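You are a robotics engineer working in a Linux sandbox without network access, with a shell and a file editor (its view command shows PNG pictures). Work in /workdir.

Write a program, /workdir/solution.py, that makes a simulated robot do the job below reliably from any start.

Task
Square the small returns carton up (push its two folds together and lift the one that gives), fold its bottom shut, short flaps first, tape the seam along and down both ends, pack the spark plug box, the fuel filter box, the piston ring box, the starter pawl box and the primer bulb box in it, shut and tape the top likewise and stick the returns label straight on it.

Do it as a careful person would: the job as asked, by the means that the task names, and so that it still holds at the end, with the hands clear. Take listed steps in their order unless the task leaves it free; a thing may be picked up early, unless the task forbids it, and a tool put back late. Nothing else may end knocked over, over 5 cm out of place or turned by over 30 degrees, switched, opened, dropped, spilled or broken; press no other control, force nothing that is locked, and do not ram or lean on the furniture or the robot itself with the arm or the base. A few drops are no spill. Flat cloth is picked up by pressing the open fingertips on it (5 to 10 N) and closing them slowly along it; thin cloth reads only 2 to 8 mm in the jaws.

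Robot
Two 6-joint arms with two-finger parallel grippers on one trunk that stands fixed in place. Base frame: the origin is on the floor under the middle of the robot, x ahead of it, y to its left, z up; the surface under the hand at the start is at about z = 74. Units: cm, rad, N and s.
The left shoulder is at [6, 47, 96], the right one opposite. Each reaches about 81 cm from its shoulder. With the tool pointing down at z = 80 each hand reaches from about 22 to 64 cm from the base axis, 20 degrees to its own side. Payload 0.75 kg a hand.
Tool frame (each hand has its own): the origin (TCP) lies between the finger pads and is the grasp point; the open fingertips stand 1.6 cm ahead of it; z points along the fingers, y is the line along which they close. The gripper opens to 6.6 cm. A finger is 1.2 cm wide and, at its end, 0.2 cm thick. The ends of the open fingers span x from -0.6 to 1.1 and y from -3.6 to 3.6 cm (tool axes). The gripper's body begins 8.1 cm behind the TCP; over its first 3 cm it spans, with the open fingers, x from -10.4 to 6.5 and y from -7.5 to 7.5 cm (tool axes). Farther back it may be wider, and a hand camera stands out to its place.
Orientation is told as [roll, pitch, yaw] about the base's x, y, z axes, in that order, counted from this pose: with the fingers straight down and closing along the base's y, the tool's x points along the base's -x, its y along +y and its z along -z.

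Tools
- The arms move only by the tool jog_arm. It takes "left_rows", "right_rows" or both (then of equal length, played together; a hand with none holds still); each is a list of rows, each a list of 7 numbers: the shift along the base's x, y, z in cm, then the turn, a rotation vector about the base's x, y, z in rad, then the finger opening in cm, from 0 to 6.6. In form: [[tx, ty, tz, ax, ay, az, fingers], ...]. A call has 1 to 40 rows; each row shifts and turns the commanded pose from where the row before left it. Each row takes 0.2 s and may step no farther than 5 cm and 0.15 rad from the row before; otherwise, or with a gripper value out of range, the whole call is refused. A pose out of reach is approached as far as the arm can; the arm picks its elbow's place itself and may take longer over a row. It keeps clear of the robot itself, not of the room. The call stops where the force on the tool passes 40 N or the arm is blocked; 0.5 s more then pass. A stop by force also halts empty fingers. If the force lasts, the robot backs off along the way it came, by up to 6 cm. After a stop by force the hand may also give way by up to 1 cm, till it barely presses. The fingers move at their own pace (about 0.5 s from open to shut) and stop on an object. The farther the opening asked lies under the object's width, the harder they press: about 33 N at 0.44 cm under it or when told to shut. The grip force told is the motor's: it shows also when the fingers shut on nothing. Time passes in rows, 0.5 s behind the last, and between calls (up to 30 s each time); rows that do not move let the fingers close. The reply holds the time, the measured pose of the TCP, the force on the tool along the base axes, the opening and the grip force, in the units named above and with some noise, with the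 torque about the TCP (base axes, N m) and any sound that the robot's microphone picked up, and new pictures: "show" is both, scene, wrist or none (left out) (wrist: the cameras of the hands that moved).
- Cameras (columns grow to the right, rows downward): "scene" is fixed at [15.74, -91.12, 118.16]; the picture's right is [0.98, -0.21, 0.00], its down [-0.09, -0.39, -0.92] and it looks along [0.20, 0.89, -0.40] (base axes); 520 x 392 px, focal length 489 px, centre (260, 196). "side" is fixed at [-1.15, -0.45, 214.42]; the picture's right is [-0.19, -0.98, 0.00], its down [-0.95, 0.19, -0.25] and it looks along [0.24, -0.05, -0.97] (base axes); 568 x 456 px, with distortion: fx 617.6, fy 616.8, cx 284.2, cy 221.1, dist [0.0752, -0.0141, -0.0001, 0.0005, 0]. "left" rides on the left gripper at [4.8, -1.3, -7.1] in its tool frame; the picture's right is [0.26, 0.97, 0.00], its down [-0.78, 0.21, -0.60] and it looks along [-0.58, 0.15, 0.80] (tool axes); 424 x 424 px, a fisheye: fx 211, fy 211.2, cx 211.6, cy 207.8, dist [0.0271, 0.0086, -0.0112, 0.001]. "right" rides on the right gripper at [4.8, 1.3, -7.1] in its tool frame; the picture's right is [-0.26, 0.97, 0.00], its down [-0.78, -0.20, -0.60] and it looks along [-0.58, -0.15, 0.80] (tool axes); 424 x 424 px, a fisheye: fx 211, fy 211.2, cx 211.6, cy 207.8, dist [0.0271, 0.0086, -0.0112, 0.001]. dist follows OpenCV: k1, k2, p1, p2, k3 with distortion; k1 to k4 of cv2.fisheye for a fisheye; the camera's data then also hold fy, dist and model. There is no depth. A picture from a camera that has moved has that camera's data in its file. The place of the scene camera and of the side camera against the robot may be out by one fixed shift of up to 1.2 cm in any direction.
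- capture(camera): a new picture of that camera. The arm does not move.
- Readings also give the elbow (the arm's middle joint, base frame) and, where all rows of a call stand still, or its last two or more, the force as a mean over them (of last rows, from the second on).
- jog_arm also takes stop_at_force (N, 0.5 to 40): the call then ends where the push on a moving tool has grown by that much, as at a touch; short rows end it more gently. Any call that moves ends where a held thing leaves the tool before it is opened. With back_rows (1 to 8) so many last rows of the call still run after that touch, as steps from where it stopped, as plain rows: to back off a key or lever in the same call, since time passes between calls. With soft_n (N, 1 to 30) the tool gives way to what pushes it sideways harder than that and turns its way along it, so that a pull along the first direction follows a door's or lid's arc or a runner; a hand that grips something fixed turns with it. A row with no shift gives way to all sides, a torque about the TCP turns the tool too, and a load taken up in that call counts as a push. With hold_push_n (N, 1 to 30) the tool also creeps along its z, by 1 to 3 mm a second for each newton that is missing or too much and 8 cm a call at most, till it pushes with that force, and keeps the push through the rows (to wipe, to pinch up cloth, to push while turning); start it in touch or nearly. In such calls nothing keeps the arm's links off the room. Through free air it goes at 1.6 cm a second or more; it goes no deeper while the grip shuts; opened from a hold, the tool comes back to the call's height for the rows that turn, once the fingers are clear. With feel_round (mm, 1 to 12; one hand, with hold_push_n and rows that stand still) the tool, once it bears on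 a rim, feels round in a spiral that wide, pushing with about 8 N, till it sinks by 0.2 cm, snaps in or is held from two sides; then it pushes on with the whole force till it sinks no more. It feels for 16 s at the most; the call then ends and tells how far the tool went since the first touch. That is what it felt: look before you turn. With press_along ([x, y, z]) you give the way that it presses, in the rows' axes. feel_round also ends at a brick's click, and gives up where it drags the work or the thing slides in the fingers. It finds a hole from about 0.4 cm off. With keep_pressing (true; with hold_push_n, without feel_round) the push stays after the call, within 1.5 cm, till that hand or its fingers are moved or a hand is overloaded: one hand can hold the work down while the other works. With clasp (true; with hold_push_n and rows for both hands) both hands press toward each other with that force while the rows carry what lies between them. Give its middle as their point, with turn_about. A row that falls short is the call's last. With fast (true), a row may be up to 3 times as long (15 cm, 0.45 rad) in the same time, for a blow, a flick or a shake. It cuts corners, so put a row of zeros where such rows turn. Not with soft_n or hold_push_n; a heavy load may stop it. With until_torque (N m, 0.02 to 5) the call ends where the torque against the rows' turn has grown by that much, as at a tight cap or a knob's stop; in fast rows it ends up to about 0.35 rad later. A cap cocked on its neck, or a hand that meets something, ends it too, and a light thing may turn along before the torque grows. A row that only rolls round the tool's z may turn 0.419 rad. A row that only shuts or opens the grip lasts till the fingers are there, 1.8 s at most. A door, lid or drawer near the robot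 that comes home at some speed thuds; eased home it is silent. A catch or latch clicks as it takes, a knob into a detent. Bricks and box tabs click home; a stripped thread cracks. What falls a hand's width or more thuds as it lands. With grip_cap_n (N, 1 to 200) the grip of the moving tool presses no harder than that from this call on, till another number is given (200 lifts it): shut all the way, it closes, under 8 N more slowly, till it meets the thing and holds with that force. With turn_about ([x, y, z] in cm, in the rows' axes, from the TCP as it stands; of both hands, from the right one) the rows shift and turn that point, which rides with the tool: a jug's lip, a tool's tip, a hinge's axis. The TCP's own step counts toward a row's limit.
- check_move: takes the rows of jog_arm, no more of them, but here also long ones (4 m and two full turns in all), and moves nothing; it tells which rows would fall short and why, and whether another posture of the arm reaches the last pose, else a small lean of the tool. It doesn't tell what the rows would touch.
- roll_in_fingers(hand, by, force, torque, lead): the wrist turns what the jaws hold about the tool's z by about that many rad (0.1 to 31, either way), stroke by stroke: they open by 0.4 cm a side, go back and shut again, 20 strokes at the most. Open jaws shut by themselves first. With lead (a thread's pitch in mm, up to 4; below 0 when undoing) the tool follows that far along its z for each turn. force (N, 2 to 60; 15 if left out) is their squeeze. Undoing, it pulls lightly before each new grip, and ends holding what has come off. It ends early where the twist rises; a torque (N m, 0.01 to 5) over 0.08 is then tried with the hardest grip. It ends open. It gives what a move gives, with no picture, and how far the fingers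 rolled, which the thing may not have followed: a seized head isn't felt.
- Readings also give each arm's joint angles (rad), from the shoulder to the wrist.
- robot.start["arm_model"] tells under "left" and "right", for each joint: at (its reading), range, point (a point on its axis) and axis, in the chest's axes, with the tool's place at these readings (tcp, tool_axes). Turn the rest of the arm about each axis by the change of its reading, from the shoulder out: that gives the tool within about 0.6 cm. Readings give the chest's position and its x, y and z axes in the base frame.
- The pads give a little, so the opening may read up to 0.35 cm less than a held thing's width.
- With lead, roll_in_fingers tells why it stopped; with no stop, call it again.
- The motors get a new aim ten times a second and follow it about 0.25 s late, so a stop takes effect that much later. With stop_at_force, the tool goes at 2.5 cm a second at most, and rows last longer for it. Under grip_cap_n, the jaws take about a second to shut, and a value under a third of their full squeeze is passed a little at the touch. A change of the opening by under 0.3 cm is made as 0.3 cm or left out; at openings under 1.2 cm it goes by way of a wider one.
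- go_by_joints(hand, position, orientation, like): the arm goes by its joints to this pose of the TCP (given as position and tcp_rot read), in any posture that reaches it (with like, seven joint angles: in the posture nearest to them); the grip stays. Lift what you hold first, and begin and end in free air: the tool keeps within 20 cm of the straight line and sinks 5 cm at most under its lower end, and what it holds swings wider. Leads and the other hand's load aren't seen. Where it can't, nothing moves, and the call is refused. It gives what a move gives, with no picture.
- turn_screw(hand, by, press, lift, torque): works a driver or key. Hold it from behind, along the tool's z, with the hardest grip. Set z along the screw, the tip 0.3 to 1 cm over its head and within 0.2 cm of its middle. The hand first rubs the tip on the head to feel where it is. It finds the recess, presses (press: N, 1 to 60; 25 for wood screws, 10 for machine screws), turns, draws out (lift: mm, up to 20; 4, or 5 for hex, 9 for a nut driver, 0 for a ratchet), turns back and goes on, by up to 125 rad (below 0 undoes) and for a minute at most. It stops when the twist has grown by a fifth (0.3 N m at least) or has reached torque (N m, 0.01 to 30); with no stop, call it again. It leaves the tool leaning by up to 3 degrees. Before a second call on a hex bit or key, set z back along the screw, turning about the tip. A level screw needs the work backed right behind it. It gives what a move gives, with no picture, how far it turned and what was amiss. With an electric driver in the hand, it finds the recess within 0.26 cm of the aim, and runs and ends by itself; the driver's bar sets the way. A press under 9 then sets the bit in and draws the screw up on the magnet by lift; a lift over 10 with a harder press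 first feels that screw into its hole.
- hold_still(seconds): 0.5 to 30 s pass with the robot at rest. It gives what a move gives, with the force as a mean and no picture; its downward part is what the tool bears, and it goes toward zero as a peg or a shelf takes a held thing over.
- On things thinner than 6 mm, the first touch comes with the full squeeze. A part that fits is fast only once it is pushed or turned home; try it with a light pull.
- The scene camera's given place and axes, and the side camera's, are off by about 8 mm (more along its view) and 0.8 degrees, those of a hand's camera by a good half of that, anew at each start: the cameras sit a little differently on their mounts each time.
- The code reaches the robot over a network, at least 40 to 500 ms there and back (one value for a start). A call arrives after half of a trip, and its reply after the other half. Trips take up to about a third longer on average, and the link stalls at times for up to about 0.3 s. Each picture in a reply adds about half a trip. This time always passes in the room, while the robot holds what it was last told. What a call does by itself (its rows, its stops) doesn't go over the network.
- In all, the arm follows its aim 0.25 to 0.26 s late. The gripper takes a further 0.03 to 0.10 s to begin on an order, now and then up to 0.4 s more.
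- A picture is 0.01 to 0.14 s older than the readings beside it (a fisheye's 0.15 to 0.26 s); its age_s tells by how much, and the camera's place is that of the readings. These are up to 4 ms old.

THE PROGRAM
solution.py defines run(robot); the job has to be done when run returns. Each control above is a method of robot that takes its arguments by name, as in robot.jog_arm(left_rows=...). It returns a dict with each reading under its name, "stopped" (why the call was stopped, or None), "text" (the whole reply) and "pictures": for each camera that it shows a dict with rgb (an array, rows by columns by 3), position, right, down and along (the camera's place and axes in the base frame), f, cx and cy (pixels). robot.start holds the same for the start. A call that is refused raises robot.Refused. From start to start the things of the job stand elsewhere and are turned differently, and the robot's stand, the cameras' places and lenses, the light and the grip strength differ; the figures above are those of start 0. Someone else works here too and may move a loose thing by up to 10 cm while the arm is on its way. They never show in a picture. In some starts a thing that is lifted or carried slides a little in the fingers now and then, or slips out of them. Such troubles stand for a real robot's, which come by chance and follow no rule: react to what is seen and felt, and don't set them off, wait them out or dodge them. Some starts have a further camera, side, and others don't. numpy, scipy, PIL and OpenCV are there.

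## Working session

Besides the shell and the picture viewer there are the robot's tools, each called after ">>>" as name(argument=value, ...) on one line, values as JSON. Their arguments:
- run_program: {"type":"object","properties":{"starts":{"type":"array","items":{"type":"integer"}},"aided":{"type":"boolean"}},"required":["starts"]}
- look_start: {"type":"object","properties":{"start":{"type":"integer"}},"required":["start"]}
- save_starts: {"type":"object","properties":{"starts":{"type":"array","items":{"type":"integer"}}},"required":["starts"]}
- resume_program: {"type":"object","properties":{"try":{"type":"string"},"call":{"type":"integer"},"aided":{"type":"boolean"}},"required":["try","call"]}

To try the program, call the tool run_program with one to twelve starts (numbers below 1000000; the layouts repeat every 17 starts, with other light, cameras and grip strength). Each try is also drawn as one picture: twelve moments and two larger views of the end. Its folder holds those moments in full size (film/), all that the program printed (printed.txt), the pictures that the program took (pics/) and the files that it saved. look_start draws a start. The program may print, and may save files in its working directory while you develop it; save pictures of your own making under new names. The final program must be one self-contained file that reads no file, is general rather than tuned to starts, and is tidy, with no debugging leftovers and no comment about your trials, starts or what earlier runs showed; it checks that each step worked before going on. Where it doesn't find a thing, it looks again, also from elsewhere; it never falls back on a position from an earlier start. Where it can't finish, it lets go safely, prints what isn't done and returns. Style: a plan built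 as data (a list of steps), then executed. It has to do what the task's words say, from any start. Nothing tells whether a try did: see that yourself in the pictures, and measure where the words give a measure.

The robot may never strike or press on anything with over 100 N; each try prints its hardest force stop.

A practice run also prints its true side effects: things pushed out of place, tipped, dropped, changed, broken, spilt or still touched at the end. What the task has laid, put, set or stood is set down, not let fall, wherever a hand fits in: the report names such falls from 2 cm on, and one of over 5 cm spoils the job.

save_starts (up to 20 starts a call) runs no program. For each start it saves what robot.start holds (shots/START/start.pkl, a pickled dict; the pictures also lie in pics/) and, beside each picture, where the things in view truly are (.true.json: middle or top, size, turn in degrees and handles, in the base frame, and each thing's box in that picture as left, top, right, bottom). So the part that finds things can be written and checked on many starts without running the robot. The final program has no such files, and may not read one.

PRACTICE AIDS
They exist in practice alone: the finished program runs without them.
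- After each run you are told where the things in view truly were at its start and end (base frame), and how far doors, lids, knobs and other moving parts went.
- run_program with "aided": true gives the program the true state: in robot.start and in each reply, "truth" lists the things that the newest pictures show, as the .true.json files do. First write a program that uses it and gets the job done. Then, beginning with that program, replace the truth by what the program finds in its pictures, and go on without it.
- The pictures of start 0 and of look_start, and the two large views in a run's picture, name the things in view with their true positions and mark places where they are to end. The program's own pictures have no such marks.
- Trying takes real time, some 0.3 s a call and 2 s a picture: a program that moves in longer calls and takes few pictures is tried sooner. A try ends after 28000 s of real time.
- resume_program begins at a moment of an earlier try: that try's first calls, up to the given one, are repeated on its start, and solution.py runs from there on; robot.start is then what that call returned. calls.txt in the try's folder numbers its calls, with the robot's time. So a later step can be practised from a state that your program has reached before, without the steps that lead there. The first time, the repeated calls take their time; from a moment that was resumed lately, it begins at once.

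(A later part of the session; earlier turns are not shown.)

```bash
cd /workdir && sed -n 1,340p src/e_steps.py
```

```text
# ---------------------------------------------------------------- squaring the carton up

STANDING = MAT + HINGE['long'] + FLAP  # the height of the carton's middle when it stands on its open flaps
UPRIGHT = MAT + RIM  # and when it stands on its shut bottom
SEAM = 122  # the way that the seam runs while both hands and the tape gun work on it
UPSIDE_DOWN = np.column_stack([EY, EX, -EZ])


class Job:
    """What the robot knows."""

    def __init__(self, robot):
        self.hands = Hands(robot, self.obstacles)
        self.eyes = Eyes(self.hands)
        self.carton = None
        self.gun_home = None
        self.gun_tilt = 0
        self.held = None

    @property
    def spot(self):
        """Where on the mat the carton is worked on: clear of the board behind it, and within reach."""
        x = self.eyes.mat[0]
        return vec(x - np.interp(x, (36, 48), (0.5, 5.5)), 2.5, 0)

    def obstacles(self):
        return self.eyes.obstacles() + (list(self.carton.panels().values()) if self.carton else [])

    def look(self, *walls):
        """Finds the standing carton anew, and the angles of these walls' upper flaps."""
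        self.carton = self.eyes.carton(self.carton, [(wall, self.carton.up) for wall in walls])
        return self.carton

    def parked(self, hand):
        """The hand stands back from the carton, with its camera on it."""
        z = leaning(heading(62 * SIDE[hand]), 45)
        return self.spot + 84 * EZ - 31 * z, tool(z, x=-EZ), OPEN

    def park(self, *hands):
        self.hands.swing(**{hand: self.parked(hand) for hand in hands or HANDS})


def get_ready(job):
    views = job.eyes.calibrate()
    for name in KINDS:
        job.eyes.find(name, views[-16 if name == 'flat carton' else -4:])
    job.gun_home = job.eyes.places['tape gun']


def on_short_wall(c, hand, along_wall, lean, press):
    """Open fingertips on a short wall, so far from its front edge, with the tool leaning toward its back edge."""
    middle, out, along, _ = c.wall(hand)
    x = out * sind(lean) - along * cosd(lean)
    return middle + out * (BOARD - press) + along * (along_wall - SHORT / 2) + 0.6 * x, tool(-out * cosd(lean) - along * sind(lean), x=x), OPEN


def askew(c, leans=(4, 4), press=0.3):
    """The hold in which the two hands work the walls against each other."""
    return {'left': on_short_wall(c, 'left', 3.5, leans[0], press), 'right': on_short_wall(c, 'right', 12.5, leans[1], press)}


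class Opening:
    """The hands' poses while the flat carton is opened to an angle and its left fold is shifted inward."""

    def __init__(self, place):
        c = flat_carton(place)
        self.axes, self.fold = c.R, vec(*(c.p + (LONG + SHORT) / 2 * c.seam)[:2], MAT)

    def carton(self, angle, shift):
        n = self.axes[:, 0]
        return Carton(self.fold - n * (shift + LONG / 2) + BOARD * EZ + SHORT / 2 * (EZ * sind(angle) - n * cosd(angle)), self.axes, angle)

    def at_folds(self, angle, shift, radius, gap, lift=0.0):
        n = self.axes[:, 0]
        left = tool(leaning(-n, np.interp(angle, (15, 50), (26, 35))), x=n)
        right = tool(leaning(n, np.interp(angle, (2, 30, 50), (35, 45, 60))), x=-n)
        wall, out = EZ * sind(angle) - n * cosd(angle), -n * sind(angle) - EZ * cosd(angle)
        edge = self.fold - (LONG + shift) * n + BOARD * EZ + radius * wall + np.interp(angle, (20, 50), (0, BOARD)) * out
        return {'left': (self.fold + n * (gap - shift + 0.6 * left[:, 0] @ n) + EZ * (lift - 0.25 - 0.6 * left[2, 0]), left, OPEN),
                'right': (edge + 0.6 * right[:, 0] + EZ * lift, right, OPEN)}

    def on_walls(self, angle, shift, left_at, right_at, left_tilt, right_tilt, press=0.2):
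        c = self.carton(angle, shift)
        return {'left': on_short_wall(c, 'left', left_at, angle - left_tilt, press),
                'right': on_short_wall(c, 'right', right_at, 180 - angle - right_tilt, press)}

    def lifting(self):
        return [self.at_folds(*row) for row in ((8, 0, 14.3, -0.5), (15, 0.2, 14.2, -0.5), (25, 0.8, 14.2, -0.3), (40, 2.5, 14.5, -0.2), (50, 4, 14.7, -0.2))]

    def raising(self):
        return [self.on_walls(*row) for row in ((50, 4, 1, 14.8, 38, 60), (50, 4, 3.5, 14.8, 42, 62), (65, 5.5, 3.5, 14.8, 50, 70),
                                                (80, 7, 3.5, 14.8, 55, 85), (90, 8, 3.5, 12.5, 60, 85), (100, 8, 3.5, 12.5, 64, 76, 0.3))]

    def room(self, solids):
        poses = [self.at_folds(2, 0, 16, 1)] + self.lifting() + self.raising()
        points = np.vstack([p + hand_points(grip) @ R.T for pose in poses for p, R, grip in pose.values()])
        return min(solid.distance(points).min() for solid in solids)


def slide_carton(job):
    """Both hands press on the flat carton and slide it to a place on the mat where they have room beside its folds."""
    H, eyes = job.hands, job.eyes
    middle, solids = vec(max(job.spot[0], eyes.mat[0] - 3), eyes.mat[1] - 0.5, 0), eyes.solids(but=['flat carton'])
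    merit = lambda place: min(Opening(place).room(solids), 1.5) - 0.12 * norm((place - middle)[:2])
    goal = max((middle + (x, y, 0) for x in (-1.5, 0, 1.5, 3) for y in range(-3, 5)), key=merit)

    def on_top(place, height):
        p, n = vec(*place[:2], MAT + 1 + height), heading(place[2] + 90)
        return {hand: (p - SIDE[hand] * 11 * n, tool(leaning(SIDE[hand] * n, 25), x=-SIDE[hand] * n), OPEN) for hand in HANDS}

    for attempt in range(4):
        place = eyes.places['flat carton']
        if norm((place - goal)[:2]) < 3 and abs(place[2]) < 4 + attempt and merit(place) > merit(goal) - 0.4 - 0.4 * attempt:
            return
        H.swing(**on_top(place, 8))
        H.move(**on_top(place, 1))
        H.move(**on_top(place, -0.5 - 0.2 * attempt), step=0.6, wait=2)
        H.move(**on_top(goal, -0.5 - 0.2 * attempt), step=0.7, turn=0.03, wait=1)
        H.move(**on_top(goal, 8))
        eyes.places['flat carton'] = goal
        job.park()
        eyes.still_there('flat carton')
    raise Failed('the flat carton does not slide')


def push_folds(job):
    """The left fingertips stop one fold while the right ones push and lift the other, till the carton lies open."""
    H, opening = job.hands, Opening(job.eyes.places['flat carton'])
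    H.swing(**opening.at_folds(2, 0, 16, 1, 6))
    H.settle(**opening.at_folds(2, 0, 16, 1, 1.2))
    H.move(**opening.at_folds(2, 0, 16, 1), step=0.5)
    H.move(**opening.at_folds(2, 0, 14.4, -0.5), step=0.4, wait=1)
    H.follow(opening.lifting(), step=0.8, wait=1)
    del job.eyes.places['flat carton']
    job.carton = opening.carton(50, 4)
    job.eyes.views()
    H.follow(opening.raising(), step=0.8, wait=1)
    job.carton = opening.carton(100, 8)
    job.eyes.views()


def standing(middle, angle, tip=90):
    """The carton with its short walls facing the two hands, tipped so far from lying to standing bottom up."""
    return Carton(middle, rot(EY, tip - 90) @ rot(EZ, 90 - angle) @ UPSIDE_DOWN, angle)


def stand_up(job):
    """Lifts the open carton between the hands and stands it on its top flaps."""
    H, c = job.hands, job.carton
    spot = job.spot + (STANDING + 0.1) * EZ
    high = spot + 5 * EZ
    H.follow([askew(Carton(c.p + 3 * EZ, c.R, 100), (36, 4)), askew(standing(high, 100, 0))], step=1.0, turn=0.06, wait=1)
    H.follow([askew(standing(high, 100, tip)) for tip in range(15, 91, 15)] + [askew(standing(spot, 100))], step=1.0, turn=0.08, wait=1)
    H.move(**askew(standing(spot, 100), press=-5), step=0.8)
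    H.shift(**{hand: -3 * SIDE[hand] * EY + 16 * EZ for hand in HANDS})
    job.park()
    job.carton = standing(spot, 70)
    job.look()


def astride_folds(c, off):
    """The open fingers astride the two upright folds, with one fingertip on each of a fold's walls."""
    poses, width = {}, 5.2
    for hand in HANDS:
        middle, out, short, _ = c.wall(hand)
        long, short = SIDE[hand] * c.seam, -SIDE[hand] * short
        fold = middle - short * SHORT / 2 - (long + short) * BOARD / sind(c.angle)
        most = azimuth(shoulder(hand) - fold) - 7 if hand == 'left' else 133
        way = SIDE[hand] * heading(np.clip(azimuth(c.seam) + c.angle / 2 + np.interp(c.angle, (60, 135), (0, -9)), 100, most))
        R = tool(leaning(way, 72), x=EZ)
        a, b = np.linalg.lstsq(np.column_stack([long, -short]), R[:, 1] * (width + 0.1), rcond=None)[0]
        poses[hand] = *within_reach(hand, fold + (abs(a) * long + abs(b) * short) / 2 - (off + 0.2) * way + 2.0 * EZ, R), width
    return poses


def square_up(job):
    """Pushes the two folds together well past square and holds them, so that the carton springs back to square."""
    H, spot = job.hands, job.spot + STANDING * EZ

    def skewed(angle, share=1.0):
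        seam = 106 - azimuth(vec(LONG + SHORT * cosd(angle), SHORT * sind(angle), 0))
        seam = azimuth(c.seam) + (seam - azimuth(c.seam)) * share
        return Carton(c.p + (spot - c.p) * share, rot(EZ, seam - 90) @ UPSIDE_DOWN, angle)

    for press in (0.4, 0.8, 1.2):
        c = job.carton
        H.swing(**{hand: (*within_reach(hand, p + 3 * EZ - 4 * SIDE[hand] * EY, R), grip) for hand, (p, R, grip) in astride_folds(c, 5).items()})
        H.settle(**astride_folds(c, 5), tolerance=0.4)
        H.move(**astride_folds(c, 0), step=1.2)
        H.follow([astride_folds(skewed(c.angle + (135 - c.angle) * t, min(1, 1.6 * t)), -press) for t in np.linspace(0.1, 1, 10)], step=0.8, wait=1)
        H.call('hold_still', seconds=30)
        H.follow([astride_folds(skewed(angle), 0) for angle in (125, 115, 105, 95, 88)] + [astride_folds(skewed(88), 5)], step=0.8)
        H.shift(**{hand: 5 * EZ - 5 * SIDE[hand] * EY - 2 * EX for hand in HANDS})
        job.park()
        job.carton = skewed(95)
        if job.look().angle > 84:
            return
    raise Failed('the carton does not stay square')


# ---------------------------------------------------------------- carrying the carton

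def posed(c, middle, turn=0.0, roll=0.0):
    """The carton moved to this middle, turned so far on the spot and rolled so far about the base's y."""
    moved = copy.deepcopy(c)
    moved.p, moved.R = middle, rot(EY, roll) @ rot(EZ, turn) @ c.R
    return moved


def by_walls(c, walls, press):
    """Shut fingertips on the middles of two opposite walls."""
    poses = {}
    for hand, wall in zip(HANDS, walls):
        middle, out, _, _ = c.wall(wall)
        way = SIDE[hand] * heading(90 + 0.28 * wrap(azimuth(out) - 90, 180))
        R = tool(leaning(way, 55), x=-EZ)
        poses[hand] = *within_reach(hand, middle + out * (BOARD - press + 0.6 * abs(R[:, 0] @ out) + 0.2 * abs(R[:, 1] @ out)) + 2.5 * EZ, R), 0
    return poses


def turn_carton(job, seam, half_round=False):
    """Slides the carton round between two fingertips, a quarter turn at a time, till it stands on its spot with its seam this way."""
    H = job.hands
    left = wrap(seam - azimuth(job.carton.seam), 180) - 180 * half_round
    for attempt in range(7):
        c = job.carton
        if abs(left) < 3 + attempt and norm((c.p - job.spot)[:2]) < 1.5 + 0.3 * attempt:
            job.carton = c.facing(seam)
            return
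        options = []
        for pair in (('left', 'right'), ('front', 'back')):
            walls = sorted(pair, key=lambda wall: -c.wall(wall)[1][1])
            line = azimuth(c.wall(walls[0])[1])
            turn = np.clip(line + left, 38, 138) - line
            options.append((abs(left - turn) + 0.1 * abs(line - 90) + 1000 * (not 34 < line < 142), turn, walls))
        _, turn, walls = min(options)
        goal = job.spot + c.p[2] * EZ
        path = [posed(c, c.p + (goal - c.p) * t + 0.2 * EZ, turn * t) for t in np.linspace(0, 1, 10)]
        end = posed(c, goal, turn)
        H.swing(**{hand: (*within_reach(hand, p + 9 * EZ, R), 0) for hand, (p, R, _) in by_walls(c, walls, -4).items()})
        H.settle(**by_walls(c, walls, -2))
        H.move(**by_walls(c, walls, 0.5), step=0.6, wait=1)
        H.follow([by_walls(k, walls, 0.5) for k in path + [end]], step=1.0, wait=1)
        H.move(**by_walls(end, walls, -3), step=0.8)
        H.move(**{hand: within_reach(hand, p + 9 * EZ, R) for hand, (p, R, _) in by_walls(end, walls, -4).items()})
        job.park()
        job.carton = end
        left -= turn + wrap(azimuth(job.look().seam) - azimuth(c.seam) - turn)
    raise Failed('the carton does not turn')


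def clasp(c, press, pitch=0.0):
    """Fingertips one above the other on each short wall, the tools square to them but pitched down so far."""
    poses = {}
    for hand in HANDS:
        middle, out, along, _ = c.wall(hand)
        R = rot(np.cross(out, EZ), pitch) @ tool(-out, x=-along)
        poses[hand] = middle + out * (BOARD - press + 1.75 * sind(pitch)) + 2.0 * c.R[:, 2], R, 3.5
    return poses


def turn_over(job):
    """Lifts the carton, rolls it over about its seam and sets it down on its taped bottom."""
    H, c = job.hands, job.carton
    turn, high = 90 - azimuth(c.seam), job.spot + (STANDING + 4.5) * EZ
    H.swing(**{hand: (p + 12 * EZ, R, grip) for hand, (p, R, grip) in clasp(c, -5, 12).items()})
    H.settle(**clasp(c, -2.5, 12))
    H.move(**clasp(c, 0.7, 12), step=0.6, wait=1)
    path = [posed(c, c.p + 2 * EZ)] + [posed(c, high, turn, roll) for roll in range(0, 181, 15)] + [posed(c, job.spot + (UPRIGHT + 5) * EZ, turn, 180)]
    down = posed(c, job.spot + (UPRIGHT - 0.1) * EZ, turn, 180)
    H.follow([clasp(k, 0.7) for k in path] + [clasp(posed(down, down.p + 2 * EZ), 0.7, 18), clasp(down, 0.7, 26)], step=1.0, turn=0.07, wait=1)
    H.move(**clasp(down, -3, 26), step=0.7)
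    H.shift(**{hand: -3 * SIDE[hand] * EY + 16 * EZ for hand in HANDS})
    job.park()
    job.carton = down
    job.look()


# ---------------------------------------------------------------- the flaps

def fold_short_flaps(job):
    """Folds both short flaps well past shut and holds them there, so that they stay shut."""
    H = job.hands

    def on_flaps(angle, off=0.0):
        poses = {}
        for hand in HANDS:
            (hinge, way, normal), (_, out, along, _) = c.flap(hand, c.up, angle), c.wall(hand)
            away = along * np.sign(along @ c.across)
            R = tool(leaning(-out, np.interp(angle, (0, 60, 90, 150), (35, 22, 22, 2))) + 0.15 * away, x=-away)
            poses[hand] = *within_reach(hand, hinge + way * 3.7 + normal * (0.35 + off) + away * 1.5, R), 0
        return poses

    for goal in (158, 162, 166):
        c = job.carton
        start = min(c.flaps[hand, c.up] for hand in HANDS)
        H.swing(**{hand: (*within_reach(hand, p + 7 * EZ, R), 0) for hand, (p, R, _) in on_flaps(start, 2.5).items()})
        H.settle(**on_flaps(start, 2.5))
        H.follow([on_flaps(angle) for angle in np.linspace(start, goal, 16)], step=1.0, wait=1)
        H.call('hold_still', seconds=30)
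        H.follow([on_flaps(angle) for angle in np.linspace(goal, 60, 6)], step=1.5)
        H.move(**{hand: within_reach(hand, H[hand].aim[0] + 8 * EZ, H[hand].aim[1]) for hand in HANDS})
        job.park()
        c.flaps.update({(hand, c.up): 90 for hand in HANDS})
        c = job.look(*HANDS)
        if min(c.flaps[hand, c.up] for hand in HANDS) > 87:
            return
    raise Failed('the short flaps do not stay shut')


def on_long_flaps(c, angle, off, tilt, inside=False):
    """Shut fingers on the outside, or the inside, of both long flaps."""
    poses = {}
    for hand in HANDS:
        wall = c.long_wall(hand)
        (hinge, way, normal), out = c.flap(wall, c.up, angle), c.wall(wall)[1]
        R = tool(leaning(-out, tilt), x=-out if inside else out)
        side = -1 if inside else 1
        poses[hand] = *within_reach(hand, hinge + way * (5.8 if inside else 5.2) + side * normal * (BOARD / 2 + off + 0.6 * abs(R[:, 0] @ normal)), R), 0
    return poses


def fold_long_flaps(job):
    """Folds both long flaps down on the short ones; they spring back about half way."""
    H = job.hands
    for goal in (92, 97, 102):
        c = job.carton
        walls = [c.long_wall(hand) for hand in HANDS]
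        start = min(c.flaps[wall, c.up] for wall in walls)
        tilt = lambda angle: np.interp(angle, (-30, 0, 90), (62, 48, 40))
        H.swing(**{hand: (*within_reach(hand, p + 6 * EZ, R), 0) for hand, (p, R, _) in on_long_flaps(c, start, 4, tilt(start)).items()})
        H.settle(**on_long_flaps(c, start, 1.5, tilt(start)))
        H.follow([on_long_flaps(c, angle, 0, tilt(angle)) for angle in np.linspace(start, goal, 12)], step=1.0, wait=1)
        H.call('hold_still', seconds=30)
        H.follow([on_long_flaps(c, angle, 0, tilt(angle)) for angle in np.linspace(goal, 25, 5)], step=1.5)
        H.move(**{hand: within_reach(hand, H[hand].aim[0] + 6 * EZ, H[hand].aim[1]) for hand in HANDS})
        job.park()
        c.flaps.update({(wall, c.up): 52 for wall in walls})
        c = job.look(*walls)
        if min(c.flaps[wall, c.up] for wall in walls) > 42:
```

```bash
cd /workdir && sed -n 340,650p src/e_steps.py
```

```text
        if min(c.flaps[wall, c.up] for wall in walls) > 42:
            return
    raise Failed('the long flaps do not fold')


def spread_flaps(job):
    """Bends the long top flaps outward, to make room for a hand in the carton."""
    H, c = job.hands, job.carton
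    H.swing(**{hand: (*within_reach(hand, p + 6 * EZ, R), 0) for hand, (p, R, _) in on_long_flaps(c, 0, 3, 22, True).items()})
    H.settle(**on_long_flaps(c, 0, 3, 22, True))
    H.follow([on_long_flaps(c, angle, 0, 22, True) for angle in np.linspace(0, -60, 7)], step=1.0, wait=1)
    H.follow([on_long_flaps(c, angle, 0.5, 22, True) for angle in (-35, -10)], step=1.5)
    H.move(**{hand: within_reach(hand, H[hand].aim[0] + 8 * EZ, H[hand].aim[1]) for hand in HANDS})
    job.park()
    c.flaps.update({(c.long_wall(hand), 1): -28 for hand in HANDS})
    job.look('front', 'back')


# ---------------------------------------------------------------- taping

GUN_HELD = (ROLLER - GUN_GRASP) * vec(1, -1, -1), np.diag([1.0, -1, -1])  # the roller's place and the gun's axes in the hand


def gun_axes(travel, lean):
    """The gun nose down, its handle leaning so far the way that it travels."""
    nose, side = -EZ * cosd(lean) - travel * sind(lean), EZ * sind(lean) - travel * cosd(lean)
    return np.column_stack([nose, side, np.cross(nose, side)])


def holding(job, roller, axes):
    """The right hand's pose that puts the gun's roller at this place."""
    p, R = job.held
    return roller - axes @ R.T @ p, axes @ R.T


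def rearing(job, place, share):
    """The gun on its way from lying at a place to standing on its nose, which rests on the table all the while."""
    p, G = lying(place, TABLE + GUN_HALF)
    rim = p + G @ (ROLLER - GUN_HALF * EZ)
    rim = rim - share * max(0, rim[0] - 66) * EX
    G = between((rim, rot(G[:, 0], job.gun_tilt) @ G), (rim, gun_axes(heading(165), 40)), share)[1]
    return holding(job, vec(rim[0], rim[1], TABLE + ROLLER_RADIUS * norm(G[:2, 2])) + GUN_HALF * G[:, 2], G)


def gun_aloft(job, place):
    p, G = lying(place, TABLE + GUN_HALF)
    nose = p + G @ ROLLER
    return holding(job, vec(min(nose[0] - 8, 58), nose[1] + 2, 84), gun_axes(heading(150), 5))


def check_gun(job):
    """Measures how the gun now lies in the hand."""
    job.held = job.eyes.held_gun(job.held, job.carton.panels())


def show_gun(job):
    job.hands.settle(right=holding(job, vec(50, -24, 94), gun_axes(heading(125), -10)), step=2.5, turn=0.08, tolerance=0.3)
    check_gun(job)


def take_gun(job):
    """Takes the gun by its handle, with the wrist bent back as the taping needs it, and rears it up on its nose to lift it."""
    H, places = job.hands, job.eyes.places

    def grasp():
        job.held = GUN_HELD
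        for job.gun_tilt in range(25):
            at, R = rearing(job, places['tape gun'], 0)
            if all(-2.98 < inverse('right', at - back * R[:, 2], R, bent=True)[0][3] - H['right'].offset[3] < 0 for back in (0, 6, 14)):
                return at, R
        raise Failed('the tape gun lies out of reach')

    for _ in range(4):
        at, R = grasp()
        H.swing(right=(at - 14 * R[:, 2], R, OPEN), bent=True)
        if job.eyes.still_there('tape gun', 'right'):
            break
    at, R = grasp()
    H.settle(right=(at - 6 * R[:, 2], R, 4.2))
    H.settle(right=(at - 0.6 * R[:, 2],), step=1.5)
    H.move(right=(at,), wait=1)
    H.move(right=(at, R, 0), wait=4)
    place = places.pop('tape gun')
    H['right'].load = GUN_MASS / 2, job.held[0] * 0.45
    H.move(right=[rearing(job, place, share) for share in np.linspace(0.1, 1, 10)], step=1.5, turn=0.06, wait=1)
    H['right'].load = GUN_MASS, job.held[0] * 0.45
    H.move(right=gun_aloft(job, place), step=2, turn=0.06)
    show_gun(job)


def return_gun(job):
    H, home = job.hands, job.gun_home
    show_gun(job)
    H.settle(right=gun_aloft(job, home), step=2.5, turn=0.08, tolerance=0.3)
    p, R = rearing(job, home, 1)
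    H.move(right=(p + 2 * EZ, R), step=2, turn=0.06)
    H.move(right=(p, R), step=0.6)
    H['right'].load = GUN_MASS / 2, job.held[0] * 0.45
    H.move(right=[rearing(job, home, share) for share in np.linspace(0.9, 0, 10)], step=1.5, turn=0.06, wait=1)
    H['right'].load = EMPTY
    H.move(right=(None, None, 5.0), wait=3)
    H.move(right=(H['right'].aim[0] - 14 * H['right'].aim[1][:, 2], None, 5.0), wait=1)
    job.eyes.places['tape gun'] = home
    job.eyes.still_there('tape gun', 'right')
    job.park('right')


def hold_seam(job):
    """The left fingertips press both long flaps shut, toward the seam's near end."""
    H, c = job.hands, job.carton
    R = tool(leaning(-c.seam, 35), x=c.seam)
    at = c.top + 8.3 * c.seam + 0.25 * EZ
    H.swing(left=(at + 9 * EZ, R, OPEN))
    H.settle(left=(at + 6.5 * EZ,))
    H.move(left=(at - 2.2 * EZ,), step=0.8, wait=1)


class Roller:
    """Steers the gun's roller in the seam's plane: s along the seam from its middle, h above the carton's top."""

    def __init__(self, job):
        self.job, self.hands, self.top, self.seam, self.across = job, job.hands, job.carton.top, job.carton.seam, job.carton.across
        self.snug = job.hands['right'].opening
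        self.aside = 0.0

    def pose(self, s, h, lean):
        return holding(self.job, self.top + s * self.seam + h * EZ + self.aside * self.across, gun_axes(self.seam, lean))

    def where(self):
        p, R = self.hands['right'].pose
        d = p + R @ self.job.held[0] - self.top
        return vec(d @ self.seam, d[2], d @ self.across)

    def go(self, *points, step=0.5):
        self.hands.move(right=[self.pose(*point) for point in points], step=step, turn=0.05, wait=1)
        return self.where()

    def steer(self, *points):
        """A move in touch, after which the aim is shifted against the roller's drift from the seam."""
        s, h, off = self.go(*points)
        self.aside = np.clip(self.aside - 0.7 * off, -2, 2)
        return vec(s, h)

    def press(self, face, way, lean, bends, slide=vec(0, 0)):
        """Presses the roller on a face, with the arm giving way by more and more cm, until the tape is heard to stick; tells the aim that does it."""
        aim, bend, depth = face, 0, 0
        self.hands.heard('rip')
        for k, wanted in enumerate(bends):
            depth += wanted - bend
            aim = face + depth * way + k * slide
            bend = (aim - self.steer((*aim, lean))) @ way
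            if self.hands.heard('rip') or self.hands['right'].opening > self.snug + 0.04:
                break
        return aim


def tape_seam(job):
    """Rolls the tape up the far end and along the seam to beyond its middle, and cuts it off."""
    H, roller = job.hands, Roller(job)
    end, r = LONG / 2 + BOARD, ROLLER_RADIUS
    H.settle(right=roller.pose(-end - 5, 6, -15), step=2, turn=0.06, tolerance=0.3)
    check_gun(job)
    H.move(right=roller.pose(-end - 6, 0, -40), step=2, turn=0.06)
    H.settle(right=roller.pose(-end - 3, -3.6, -57), step=1.5, turn=0.06, tolerance=0.3)
    roller.aside = -0.5
    for h in (-4.4, -2.4, -0.5):
        roller.go((-end - r - 0.8, h + 0.6, -57))
        s, h = roller.press(vec(-end - r, h), vec(1, 0), -57, (1.1, 1.4, 1.7, 2.0), vec(0, -0.1))
        roller.go((-end - r - 0.8, h, -57))
    roller.aside = -0.5
    roller.go((-end - r - 0.5, 2, -50), (-end + 0.6, 2.4, -8))
    check_gun(job)
    roller.go((-end + 0.6, 2.2, -8))
    s, h = roller.press(vec(-end + 0.6, r), vec(0, -1), -8, (1.4, 1.8, 2.2))
    h -= 0.9
    for s in (-8, -4, 2.2):
        roller.steer((s, h, -7))
    H.move(right=[roller.pose(2.2, 4, -6), roller.pose(-9, 6, -8)], step=1.0, turn=0.06)
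    H.shift(left=5 * EZ, step=1.0)
    job.park('left')
    job.carton.flaps.update({(wall, job.carton.up): 90 for wall in WALLS})


# ---------------------------------------------------------------- packing

# For each box: its place along the seam, and across it from the carton's middle.
SLOTS = {'spark plug box': (1.9, -2.6), 'fuel filter box': (-3.5, -3.2), 'piston ring box': (-5.4, 4.2), 'starter pawl box': (5.2, 3.8),
         'primer bulb box': (-0.1, 4.9)}


def on_box(job, name, turn, tilt, roll):
    """The hand's pose on a box. The fingers lean along the box, turned so far, so that the cameras will clear the carton."""
    size = BOXES[name]
    p, axes = lying(job.eyes.places[name] + turn * EZ, TABLE + size[2])
    way, depth = axes[:, 0], min(1.6, size[2] - 0.6 - 3 * abs(sind(roll)))
    return p - depth * EZ + way * max(0, 4.2 - abs(SLOTS[name][1])) * 0.7, rot(way, roll) @ tool(leaning(way, tilt), x=-way)


def best_grasp(job, name):
    """How a box is best taken: the turn, tilt and roll of the hand, the bend of its wrist and its opening."""
    hand, size = hand_for(job.eyes.places[name]), BOXES[name]
    others, options = job.eyes.solids(but=[name]) + job.eyes.obstacles()[:1] + list(job.carton.panels().values()), []
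    for side, skew, tilt, roll, bent in itertools.product(range(0, 360, 90 if size[0] < 1.1 * size[1] else 180), (0, -9, 9), (24, 18, 30), (0, -8, 8), (False, True)):
        at, R = on_box(job, name, side + skew, tilt, roll)
        qs, margins = zip(*(job.hands[hand].joints_for(at + up, R, bent=bent) for up in (0, 4 * EZ, 9 * EZ, -11 * R[:, 2])))
        readings = np.array(qs) - job.hands[hand].offset
        ease = min(*margins, (readings - LOW).min(), (HIGH - readings).min(), np.abs(readings[:, 4]).min() - 0.2, 1.3 - np.abs(np.diff(qs, axis=0)).max(), 0.12)
        for spare in (2.0, 1.3) * int(ease > -0.1):
            wide = min(OPEN, size[0 if side % 180 else 1] + spare)
            room = min(clearance(hand, qs, hand_points(wide), others).min(), 1.2)
            odd = abs(skew) / 25 + abs(tilt - 24) / 40 + abs(roll) / 20 + 0.3 * bent - spare / 4
            options.append((12 * ease + room + min(room, 0.4) - odd, (side + skew, tilt, roll), bent, wide))
    if not options:
        raise Failed('the %s lies out of reach' % name)
    return hand, *max(options)[1:]


def pack_box(job, name):
    H, c, size = job.hands, job.carton, BOXES[name]
    for _ in range(4):
        hand, grasp, bent, wide = best_grasp(job, name)
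        at, R = on_box(job, name, *grasp)
        H.swing(**{hand: (*within_reach(hand, at - 11 * R[:, 2], R), OPEN)}, bent=bent)
        if job.eyes.still_there(name, hand):
            break
    (at, R), tilt = on_box(job, name, *grasp), grasp[1]
    H.settle(**{hand: (at + 3.5 * EZ, R, wide)})
    H.settle(**{hand: (at, R)}, step=1.2)
    H.move(**{hand: (at, R, 0)}, wait=4)
    box = KINDS[name].shape(job.eyes.places.pop(name))['box']
    inside, H[hand].cargo = R.T @ (box.p - at), (box.corners() - at) @ R
    H.move(**{hand: within_reach(hand, at + 9 * EZ, R)})
    s, t = SLOTS[name]
    far = np.sign(t) * c.across
    R = rot(c.across, 3.3 * s) @ tool(leaning(far, tilt), x=-far)
    rest = vec(*c.p[:2], MAT + 2 * BOARD + size[2] / 2 + abs(sind(3.3 * s)) * size[1] / 2 + 0.3) + s * c.seam + t * c.across
    at = rest - R @ inside
    over = at + 3.5 * EZ - 1.0 * R[:, 2]
    H.swing(**{hand: within_reach(hand, over - 17 * R[:, 2], R)})
    H.settle(**{hand: within_reach(hand, over - 8 * R[:, 2], R)})
    H.move(**{hand: [(over, R), (at, R)]}, step=1.2, wait=1)
    H.move(**{hand: (at, R, min(OPEN, size[1] + 0.9))}, wait=3)
    H[hand].cargo = np.zeros((0, 3))
    H.move(**{hand: [within_reach(hand, over - k * R[:, 2], R) for k in (0, 8, 17)]}, step=2, wait=1)
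    job.eyes.views(hand)
    job.park(hand)
    job.look()


# ---------------------------------------------------------------- the label

def take_label(job):
    """Pinches the end of the label that stands out from the feeder, and peels it off upward."""
    H = job.hands

    def pinch():
        p, axes = lying(job.eyes.places['label'], FEEDER_TOP)
        way = axes[:, 0]
        return p - LABEL[0] / 2 * way, way, tool(leaning(way, 65), x=np.cross(way, EZ))

    for _ in range(4):
        end, way, R = pinch()
        H.swing(left=(end - 7 * R[:, 2] + 3 * EZ, R, OPEN), bent=True)
        if job.eyes.still_there('label', 'left'):
            break
    end, way, R = pinch()
    H.settle(left=(end - 2 * way, R, 2.5))
    H.settle(left=(end + PINCH * way,), step=1.0, tolerance=0.1)
    H.move(left=(None, None, 0), wait=4)
    H.move(left=(end + PINCH * way + 5 * EZ,), step=0.7, wait=1)
    H.move(left=(end + PINCH * way + 12 * EZ,), step=1.0, wait=1)
    H['left'].cargo = np.array([R.T @ ((LABEL[0] - PINCH) * way - 6 * EZ) + side * LABEL[1] / 2 * EX for side in (-1, 1)])
    job.eyes.views('left')


def stick_label(job):
    """Lays the label lengthwise on the near half of the top, and presses it down from its free end on."""
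    H, c = job.hands, job.look()
    way = -c.seam
    middle = c.top - 3.4 * c.across
    at, R = middle - (LABEL[0] / 2 - PINCH) * way, tool(leaning(way, 80), x=np.cross(way, EZ))
    S = tool(leaning(-way, 25), x=way)

    def dab(s):
        p = middle + s * way + 0.25 * EZ
        return [(p + 1.5 * EZ, S, 4.5), (p - 0.8 * EZ,)]

    H.swing(left=(at + 9 * EZ + way, R), bent=True)
    H.swing(right=(middle + 8 * EZ + 9 * way - 4 * c.across, tool(leaning(heading(75), 30), x=-EZ), OPEN))
    H.settle(left=(at + 5.8 * EZ + way, R))
    job.eyes.views()
    H.move(left=[(at + 4.3 * EZ + way,), (at + 3 * EZ + 0.5 * way,), (at + 1.8 * EZ + 0.2 * way,)], step=0.5, wait=1)
    job.eyes.views()
    H.settle(right=(middle + 4.3 * way + 2.75 * EZ, S, 4.5))
    H.move(right=dab(4.3), step=0.6, wait=1)
    H.move(right=[(H['right'].aim[0] + 2.3 * EZ,)] + dab(2), step=0.6, wait=1)
    H.move(left=(at + 2.6 * EZ + 0.2 * way, R, 1.6), wait=3)
    H.move(left=(at + 2.6 * EZ - 4 * way,), step=0.4, wait=1)
    H['left'].cargo = np.zeros((0, 3))
    H.shift(left=6 * EZ - 2 * way)
    job.park('left')
    for s in (0.2, -1.6, -3.3, -4.9):
        H.move(right=[(H['right'].aim[0] + 2.3 * EZ,)] + dab(s), step=0.6, wait=1)
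    H.shift(right=7 * EZ)
    job.park('right')
    job.eyes.views()
```

```bash
cd /workdir && ls runs | tail -12; for s in 1 7 10 2; do echo "--- start $s"; d=$(ls -d runs/059*start$s); awk '/== slide/{f=1} f{print} /== open/{exit}' $d/log.txt | cut -c1-230 | head -16; grep -m1 "mat \[" $d/log.txt | cut -c1-330; done
```

```text
058_start6
058_start7
058_start8
058_start9
059_start1
059_start10
059_start12
059_start13
059_start16
059_start2
059_start3
059_start7
--- start 1
== slide: call 41 t84
#42 t87 jog l[41.3 22.7 80.5] e[0.1 0.  0.2] r0 F[-3  1  2] o6.61 r[ 39.9 -17.3  80.8] e[-0.1  0.  -0. ] r0 F[-5 -3  2] o6.61  
#43 t88 jog l[41.3 22.7 75.5] e[0.1 0.  0.1] r0 F[2 1 2] o6.61 r[ 39.9 -17.3  76. ] e[-0.1  0.   0.1] r0 F[-4 -2  3] o6.61  
#44 t90 jog l[41.2 22.6 74.5] e[ 0.  -0.   0.3] r0 F[-4  4  6] o6.61 r[ 40.  -17.4  74.8] e[-0.  -0.   0.1] r0 F[-3 -2  3] o6.61  
#45 t91 jog l[41.5 21.7 74.5] e[0.4 0.6 0.3] r1 F[-2  8  7] o6.61 r[ 40.  -16.   74.4] e[-0.1 -0.2 -0.3] r0 F[-6 -8  6] o6.59  
#46 t95 jog l[42.2 19.5 74.6] e[1.1 2.1 0.3] r2 F[-6 28 16] o6.61 r[ 40.8 -15.8  84.9] e[ 0.7 -0.9 -0.2] r1 F[  3 -12   3] o6.61  
#47 view left
#48 view right
#49 t100 jog l[42.6 19.  75. ] e[ 1.7  5.  -2.5] r17 F[ 0 -1  0] o6.61 r[ 41.8 -14.4  87.4] e[ 1.5 -7.5  1.1] r3 F[ 4  1 -4] o6.61 stopped in row 13 (right hand): the force on the tool passed its limit at 40 N (the readings are fr
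  * #49 stopped in row 13 (right hand): the force on the tool passed 
#50 t100 go_ l[42.6 19.2 75. ] e[ 1.7  5.2 -2.5] r17 F[ 4 -1 -3] o6.61  
#51 t102 go_ r[ 41.8 -14.6  87.4] e[ 1.5 -7.6  1.1] r3 F[ 3  1 -2] o6.61  
Traceback (most recent call last):
  File "solution.py", line 1987, in run
    try: execute(job, name, step, args) if 'execute' in globals() else step(job, *args)
                                                                       ~~~~^^^^^^^^^^^^
--- start 7
== slide: call 41 t81
#42 t84 jog l[37.6 21.1 80.6] e[ 0.5 -0.2  0.4] r1 F[-4  2  1] o6.60 r[ 36.8 -18.7  80.9] e[-0.3 -0.1  0.2] r1 F[-4 -2  2] o6.60  
#43 t85 jog l[37.1 21.3 75.3] e[-0.1 -0.  -0.1] r0 F[0 0 2] o6.60 r[ 37.2 -18.8  75.8] e[ 0.1 -0.1 -0.1] r0 F[-3 -1  2] o6.60  
#44 t86 jog r[ 36.9 -18.6  75.8] e[-0.2  0.1 -0.1] r0 F[ 2  1 -2] o6.60  
#45 t87 jog r[ 37.1 -18.5  76.1] e[0.  0.2 0.1] r1 F[ 3  2 -3] o6.60  
#46 t88 jog r[ 37.2 -18.8  76. ] e[ 0.  -0.1  0.1] r0 F[ 4  2 -4] o6.60  
#47 t90 jog l[37.1 21.2 74.6] e[-0.1 -0.2  0.3] r1 F[-5  7 12] o6.60 r[ 37.1 -18.9  74.9] e[ 0.  -0.2  0.2] r1 F[-3 -2  2] o6.60  
#48 t92 jog l[37.1 21.1 74.5] e[-0.1  1.3  0.3] r1 F[ 1 -1  0] o6.60 r[ 37.  -17.4  74.7] e[-0.1 -0.3 -0. ] r0 F[ 1  1 -1] o6.60 stopped in row 5 (left hand): the force on the tool passed its limit at 40 N (the readings are from a
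  * #48 stopped in row 5 (left hand): the force on the tool passed i 
#49 t92 go_ l[37.  21.2 74.5] e[-0.2  1.4  0.3] r2 F[ 2 -1 -3] o6.60  
#50 t93 go_ r[ 36.9 -17.6  74.6] e[-0.2 -0.5 -0.1] r1 F[ 1  1 -3] o6.60  
Traceback (most recent call last):
  File "solution.py", line 1987, in run
    try: execute(job, name, step, args) if 'execute' in globals() else step(job, *args)
                                                                       ~~~~^^^^^^^^^^^^
  File "solution.py", line 1240, in push_folds
   mat [37.5  1.  74.2] shift [0.5 0.  0. ] {'flat carton': array([44.3, -7. , 17.6]), 'tape gun': array([ 48.9, -31.1,   9.9]), 'label': array([49.5, 34.8,  1.7]), 'spark plug box': array([ 35.6,  43.3, 164.8]), 'fuel filter box': array([29.9, 34.4,  8.2]), 'piston ring box': array([ 24.8, -25.4,  45.2]), 'starter pawl box': ar
--- start 10
== slide: call 41 t74
#42 t76 jog l[43.9 20.8 80.6] e[-0.3 -0.4  0.4] r0 F[-4  2  0] o6.60 r[ 43.1 -19.2  81.2] e[-0.2 -0.4  0.4] r0 F[-4 -1  2] o6.60  
#43 t77 jog l[44.2 21.1 75.6] e[ 0.  -0.   0.2] r0 F[ 2 -1  2] o6.60 r[ 43.2 -18.8  75.9] e[-0.  0. -0.] r0 F[-4 -1  3] o6.60  
#44 t78 jog l[44.3 21.3 75.4] e[0.1 0.1 0. ] r0 F[0 0 1] o6.60  
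#45 t79 jog l[44.2 21.2 75.4] e[ 0.  0. -0.] r0 F[ 4  0 -3] o6.60  
#46 t80 jog l[44.2 21.1 74.5] e[ 0.  -0.   0.3] r0 F[-6  3  7] o6.56 r[ 43.3 -18.8  74.8] e[0.1 0.1 0. ] r0 F[-4 -2  2] o6.60  
#47 t82 jog l[44.3 21.1 74.5] e[0.1 1.4 0.3] r1 F[-19  24  22] o6.60 r[ 43.4 -17.2  74.7] e[ 0.1  0.1 -0. ] r0 F[-4 -2  2] o6.60  
#48 t84 jog l[44.3 21.  74.5] e[0.2 5.1 0.2] r8 F[ 1 -2  4] o6.60 r[ 43.3 -16.5  79.5] e[ 0.  -0.1 -5.6] r18 F[-3 -2  1] o6.60 stopped in row 9 (left hand): the force on the tool passed its limit at 44 N (the readings are from aft
  * #48 stopped in row 9 (left hand): the force on the tool passed i 
#49 t85 go_ l[44.2 21.1 74.5] e[0.1 5.2 0.2] r8 F[ 0  0 -2] o6.60  
#50 t86 go_ r[ 43.5 -16.4  79.4] e[ 0.2  0.  -5.7] r18 F[-3 -2  2] o6.60  
Traceback (most recent call last):
  File "solution.py", line 1987, in run
    try: execute(job, name, step, args) if 'execute' in globals() else step(job, *args)
                                                                       ~~~~^^^^^^^^^^^^
  File "solution.py", line 1241, in push_folds
   mat [47.7  0.9 74.2] shift [ 0.7 -0.1  0. ] {'flat carton': array([ 44.5,  -0.6, -18.2]), 'tape gun': array([ 59.1, -31.2,  10.2]), 'label': array([ 48.3,  37.7, -25. ]), 'spark plug box': array([ 38.5,  34.7, 106.3]), 'fuel filter box': array([32.1, 30.9, 83. ]), 'piston ring box': array([ 35.1, -25.6,  -5. ]), 'starter pawl
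--- start 2
== slide: call 41 t77
#42 t79 jog l[43.3 21.4 80.3] e[-0.1  0.2  0.1] r0 F[-4  2  2] o6.61 r[ 42.8 -18.7  81. ] e[-0.4  0.1  0.2] r1 F[-5 -2  1] o6.61  
#43 t80 jog l[43.4 21.2 75.5] e[-0.  -0.   0.1] r0 F[0 0 2] o6.61 r[ 43.3 -18.7  76. ] e[ 0.1  0.1 -0. ] r0 F[-4 -2  1] o6.61  
#44 t82 jog l[43.5 21.1 74.5] e[ 0.1 -0.1  0.3] r0 F[-8  7 10] o6.53 r[ 43.3 -18.7  74.7] e[ 0.1  0.1 -0. ] r1 F[-4 -1  2] o6.61  
#45 t84 jog l[43.9 20.3 74.5] e[0.4 0.6 0.2] r1 F[-3  8  8] o6.61 r[ 43.5 -17.5  74.7] e[ 0.2 -0.3  0. ] r1 F[-4 -7  3] o6.61  
#46 t87 jog l[43.9 16.6 74.5] e[0.4 0.7 0.3] r1 F[-2  9  7] o6.61 r[ 43.6 -16.5  85.3] e[ 0.3 -0.1  0.2] r1 F[ 2 -2  2] o6.61  
#47 view left
#48 view right
#49 t93 jog l[43.6 12.7 77.4] e[ 0.1  0.1 -0. ] r0 F[0 1 0] o6.61 r[43.4 -8.4 86.3] e[ 0.1 -0.  -0. ] r0 F[-1 -3 -3] o6.61  
#50 view left
#51 view right
#52 t94 hol   
== open: call 52 t94
   mat [47.5  0.9 74.2] shift [ 0.5 -0.1  0. ] {'flat carton': array([ 43.1,  -3.4, -13.9]), 'tape gun': array([ 58.9, -31.3,  10.3]), 'label': array([58. , 35.8, 20.2]), 'spark plug box': array([42.8, 27.3,  0.1]), 'fuel filter box': array([ 36.8,  40.2, 101.5]), 'piston ring box': array([ 32.8, -28.8,  20.3]), 'starter pawl bo
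```

```bash
cd /workdir && for s in 2 3; do echo "--- start $s"; d=$(ls -d runs/059*start$s); awk '/== long1/{f=1} f{print} /== tape1/{exit}' $d/log.txt | grep -v " view " | cut -c1-200 | grep -E "cmd|HELD|rip|snap|==" ; done
```

```text
--- start 2
== long1: call 115 t336
   HELD [20.3  3.4 -1.3] [-0.9 -0.4  0.2] support 0.39 true [20.3  3.4 -1.3] [-1.9 -0.4 -0.1]
== gun1: call 135 t372
== hold1: call 139 t378
   HELD [20.4  3.3 -1.3] [-1.1 -0.4 -0.4] support 0.40 true [20.4  3.4 -1.2] [-1.  -0.5  0.1]
     cmd [-13.3  -3.8 -57. ] aside -0.5 kin [-13.78, -4.18, -0.11] Mz -0.25 true [-13.72, -4.23, -0.09] carton moved [ 0.  -0.   0.1] -0.3
     cmd [-11.4  -4.4 -57. ] aside -0.5 kin [-12.54, -4.74, 0.1] Mz -0.44 true [-12.52, -4.91, 0.39] carton moved [ 0.  -0.   0.1] -0.3
     cmd [-11.1  -4.5 -57. ] aside -0.6 kin [-12.5, -4.95, 0.1] Mz -0.50 true [-12.5, -5.2, 0.43] carton moved [ 0.  -0.   0.1] -0.3
     cmd [-10.8  -4.6 -57. ] aside -0.6 kin [-12.42, -5.07, 0.13] Mz -0.59 true [-12.42, -5.31, 0.38] carton moved [ 0.  -0.   0.1] -0.3
     cmd [-10.4  -4.7 -57. ] aside -0.7 kin [-12.41, -5.39, 0.08] Mz -0.69 true [-12.45, -5.67, 0.48] carton moved [ 0.  -0.   0.1] -0.3
     cmd [-13.3  -4.7 -57. ] aside -0.8 kin [-13.46, -5.1, -0.63] Mz -0.21 true [-13.6, -5.56, -0.14] carton moved [ 0.  -0.   0.1] -0.3
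     cmd [-13.3  -1.8 -57. ] aside -0.8 kin [-13.54, -2.37, -0.57] Mz -0.23 true [-13.74, -2.9, -0.09] carton moved [ 0.  -0.   0.1] -0.2
     cmd [-11.4  -2.4 -57. ] aside -0.8 kin [-12.37, -2.77, -0.28] Mz -0.47 true [-12.52, -3.26, 0.26] carton moved [ 0.  -0.   0.1] -0.2
#162 t402 jog r[ 60.  -23.1  97.5] e[ 0.7 -0.9 -0.1] r2 F[-4 -7 -2] o2.17  heard: rip
     cmd [-11.   -2.5 -57. ] aside -0.6 kin [-12.32, -3.16, -0.09] Mz -0.58 true [-12.48, -3.56, 0.4] carton moved [ 0.  -0.   0.1] -0.2
     cmd [-13.3  -2.5 -57. ] aside -0.5 kin [-13.33, -2.74, -0.22] Mz -0.24 true [-13.48, -3.2, 0.34] carton moved [ 0.  -0.   0.1] -0.2
     cmd [-13.3   0.1 -57. ] aside -0.5 kin [-13.6, -0.65, -0.14] Mz -0.26 true [-13.69, -0.95, 0.24] carton moved [ 0.  -0.   0.1] -0.2
     cmd [-11.4  -0.5 -57. ] aside -0.5 kin [-12.39, -1.05, -0.02] Mz -0.43 true [-12.49, -1.4, 0.42] carton moved [ 0.  -0.   0.1] -0.2
#170 t409 jog r[ 60.1 -23.1  99.5] e[ 0.7 -0.9 -0. ] r2 F[ 4 -3 -2] o2.17  heard: rip
     cmd [-11.   -0.6 -57. ] aside -0.5 kin [-12.38, -1.17, 0.03] Mz -0.59 true [-12.56, -1.66, 0.44] carton moved [ 0.  -0.   0.1] -0.2
     cmd [-13.3  -0.6 -57. ] aside -0.5 kin [-13.47, -0.8, -0.37] Mz -0.26 true [-13.65, -1.3, 0.23] carton moved [ 0.  -0.   0.1] -0.2
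     cmd [-10.8   2.4  -8. ] aside -0.5 kin [-10.6, 2.23, -0.34] Mz 0.03 true [-10.69, 2.05, 0.18] carton moved [-0.  -0.1  0.1] -0.4
   HELD [20.6  2.5 -0.7] [-1.5 -1.7 -2.9] support 0.40 true [20.4  3.2 -0.9] [-0.3 -1.6 -0.6]
     cmd [-10.8   2.2  -8. ] aside -0.5 kin [-10.54, 2.2, -0.3] Mz 0.04 true [-9.91, 2.34, -0.2] carton moved [-0.  -0.1  0.1] -0.4
#181 t426 jog r[ 52.5 -11.6 112.5] e[ 0.  -0.2  1.1] r2 F[2 0 3] o2.17  heard: rip
     cmd [-10.8  -0.2  -8. ] aside -0.5 kin [-10.47, 0.96, -0.03] Mz 0.29 true [-9.67, 1.11, -0.32] carton moved [-0.  -0.1  0.1] -0.4
#183 t429 jog r[ 50.9  -9.1 112.4] e[ 0.1 -0.3  1.7] r3 F[-1 -5  4] o2.17  heard: rip
     cmd [-8.  -1.1 -7. ] aside -0.5 kin [-7.39, 0.83, 0.28] Mz 0.43 true [-6.32, 1.17, -0.1] carton moved [-0.  -0.1  0.1] -0.4
#185 t432 jog r[ 48.5  -5.8 112.3] e[ 0.1 -0.3  1.7] r3 F[-2 -6  3] o2.17  heard: rip
     cmd [-4.  -1.1 -7. ] aside -0.7 kin [-3.4, 0.78, -0.11] Mz 0.43 true [-2.38, 1.17, -0.48] carton moved [-0.  -0.1  0.1] -0.4
#187 t435 jog r[ 45.3  -0.6 112.3] e[ 0.1 -0.4  1.7] r3 F[-2 -6  4] o2.17  heard: rip, rip
     cmd [ 2.2 -1.1 -7. ] aside -0.6 kin [2.78, 0.8, -0.06] Mz 0.45 true [3.84, 1.07, -0.59] carton moved [-0.  -0.1  0.1] -0.4
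#189 t440 jog r[ 51.4  -9.7 117.2] e[-0.   0.3 -0.4] r1 F[ 4  5 -4] o2.17  heard: snap
== tape1: call 192 t444
--- start 3
== long1: call 106 t279
   HELD [20.1  3.6 -1.1] [ 0.6 -0.6  0.7] support 0.37 true [20.1  3.5 -1.3] [-2.4 -0.4  0.5]
== gun1: call 126 t313
== hold1: call 130 t320
   HELD [20.2  3.4 -1. ] [-0.2 -0.8 -0.2] support 0.39 true [20.2  3.4 -1.1] [ 0.  -0.5  0.2]
     cmd [-13.3  -3.8 -57. ] aside -0.5 kin [-13.19, -3.87, -0.46] Mz -0.27 true [-12.67, -4.38, 0.12] carton moved [-0.2 -0.3  0.1] 0.1
#141 t332 jog r[ 54.3 -22.9  95.7] e[ 0.5 -0.9  0.1] r2 F[ 5 -3 -1] o2.24  heard: rip
     cmd [-11.4  -4.4 -57. ] aside -0.5 kin [-12.44, -4.5, -0.12] Mz -0.62 true [-12.5, -6.4, 0.6] carton moved [-0.2 -0.3  0.1] 0.2
     cmd [-13.3  -4.4 -57. ] aside -0.4 kin [-13.18, -4.37, -0.35] Mz -0.24 true [-13.25, -6.28, 0.3] carton moved [-0.2 -0.3  0.1] 0.2
     cmd [-13.3  -1.8 -57. ] aside -0.4 kin [-13.21, -1.71, -0.45] Mz -0.26 true [-13.14, -3.31, 0.15] carton moved [-0.2 -0.3  0.1] 0.2
     cmd [-11.4  -2.4 -57. ] aside -0.4 kin [-12.43, -2.51, 0.04] Mz -0.62 true [-12.44, -4.2, 0.74] carton moved [-0.2 -0.3  0.1] 0.2
     cmd [-13.3  -2.4 -57. ] aside -0.4 kin [-13.18, -2.3, -0.34] Mz -0.22 true [-13.27, -4.27, 0.22] carton moved [-0.2 -0.3  0.1] 0.2
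     cmd [-13.3   0.1 -57. ] aside -0.4 kin [-13.38, 0.21, -0.19] Mz -0.27 true [-13.46, -1.64, 0.6] carton moved [-0.2 -0.3  0.1] 0.2
#153 t343 jog r[ 54.4 -22.8  99.5] e[ 0.5 -0.8  0. ] r1 F[ 3 -4 -2] o2.24  heard: rip
     cmd [-11.4  -0.5 -57. ] aside -0.4 kin [-12.38, -0.61, -0.13] Mz -0.61 true [-12.54, -2.5, 0.62] carton moved [-0.2 -0.3  0.1] 0.2
     cmd [-13.3  -0.5 -57. ] aside -0.4 kin [-13.22, -0.32, -0.25] Mz -0.23 true [-13.24, -2.14, 0.5] carton moved [-0.2 -0.3  0.1] 0.2
     cmd [-10.8   2.4  -8. ] aside -0.5 kin [-9.97, 2.64, -0.58] Mz -0.02 true [-9.9, 1.85, 0.03] carton moved [-0.1 -0.3  0.1] 0.4
   HELD [21.   2.8 -0.3] [-0.2 -2.5 -2.1] support 0.41 true [20.9  3.2 -0.6] [-0.4 -1.9 -0.6]
     cmd [-10.8   2.2  -8. ] aside -0.5 kin [-10.13, 2.39, -0.52] Mz -0.02 true [-9.6, 2.55, -0.48] carton moved [-0.1 -0.3  0.1] 0.4
#164 t358 jog r[ 46.1 -11.4 112.8] e[-0.2 -0.   0.9] r3 F[1 0 4] o2.18  heard: rip
     cmd [-10.8  -0.2  -8. ] aside -0.5 kin [-9.82, 0.95, -0.31] Mz 0.28 true [-9.13, 1.1, -0.39] carton moved [-0.1 -0.3  0.1] 0.4
#166 t361 jog r[ 44.7  -8.8 112.7] e[-0.  -0.1  1.6] r4 F[-1 -3  3] o2.18  heard: rip
     cmd [-8.  -1.1 -7. ] aside -0.3 kin [-6.82, 0.84, 0.3] Mz 0.34 true [-5.95, 1.17, 0.05] carton moved [-0.1 -0.3  0.1] 0.4
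#168 t364 jog r[ 42.2  -5.7 112.7] e[-0.  -0.1  1.6] r4 F[-1 -4  3] o2.18  heard: rip
     cmd [-4.  -1.1 -7. ] aside -0.5 kin [-2.91, 0.86, 0.06] Mz 0.36 true [-1.98, 1.17, -0.2] carton moved [-0.1 -0.3  0.1] 0.4
#170 t367 jog r[ 38.6  -0.6 112.7] e[-0.  -0.1  1.6] r4 F[-1 -4  3] o2.18  heard: rip, rip
     cmd [ 2.2 -1.1 -7. ] aside -0.5 kin [3.48, 0.86, -0.15] Mz 0.37 true [4.35, 1.11, -0.44] carton moved [-0.1 -0.3  0.1] 0.4
#172 t372 jog r[ 45.2  -9.7 117.9] e[-0.1  0.2 -0.2] r2 F[ 3  5 -4] o2.18  heard: snap
== tape1: call 175 t376
```

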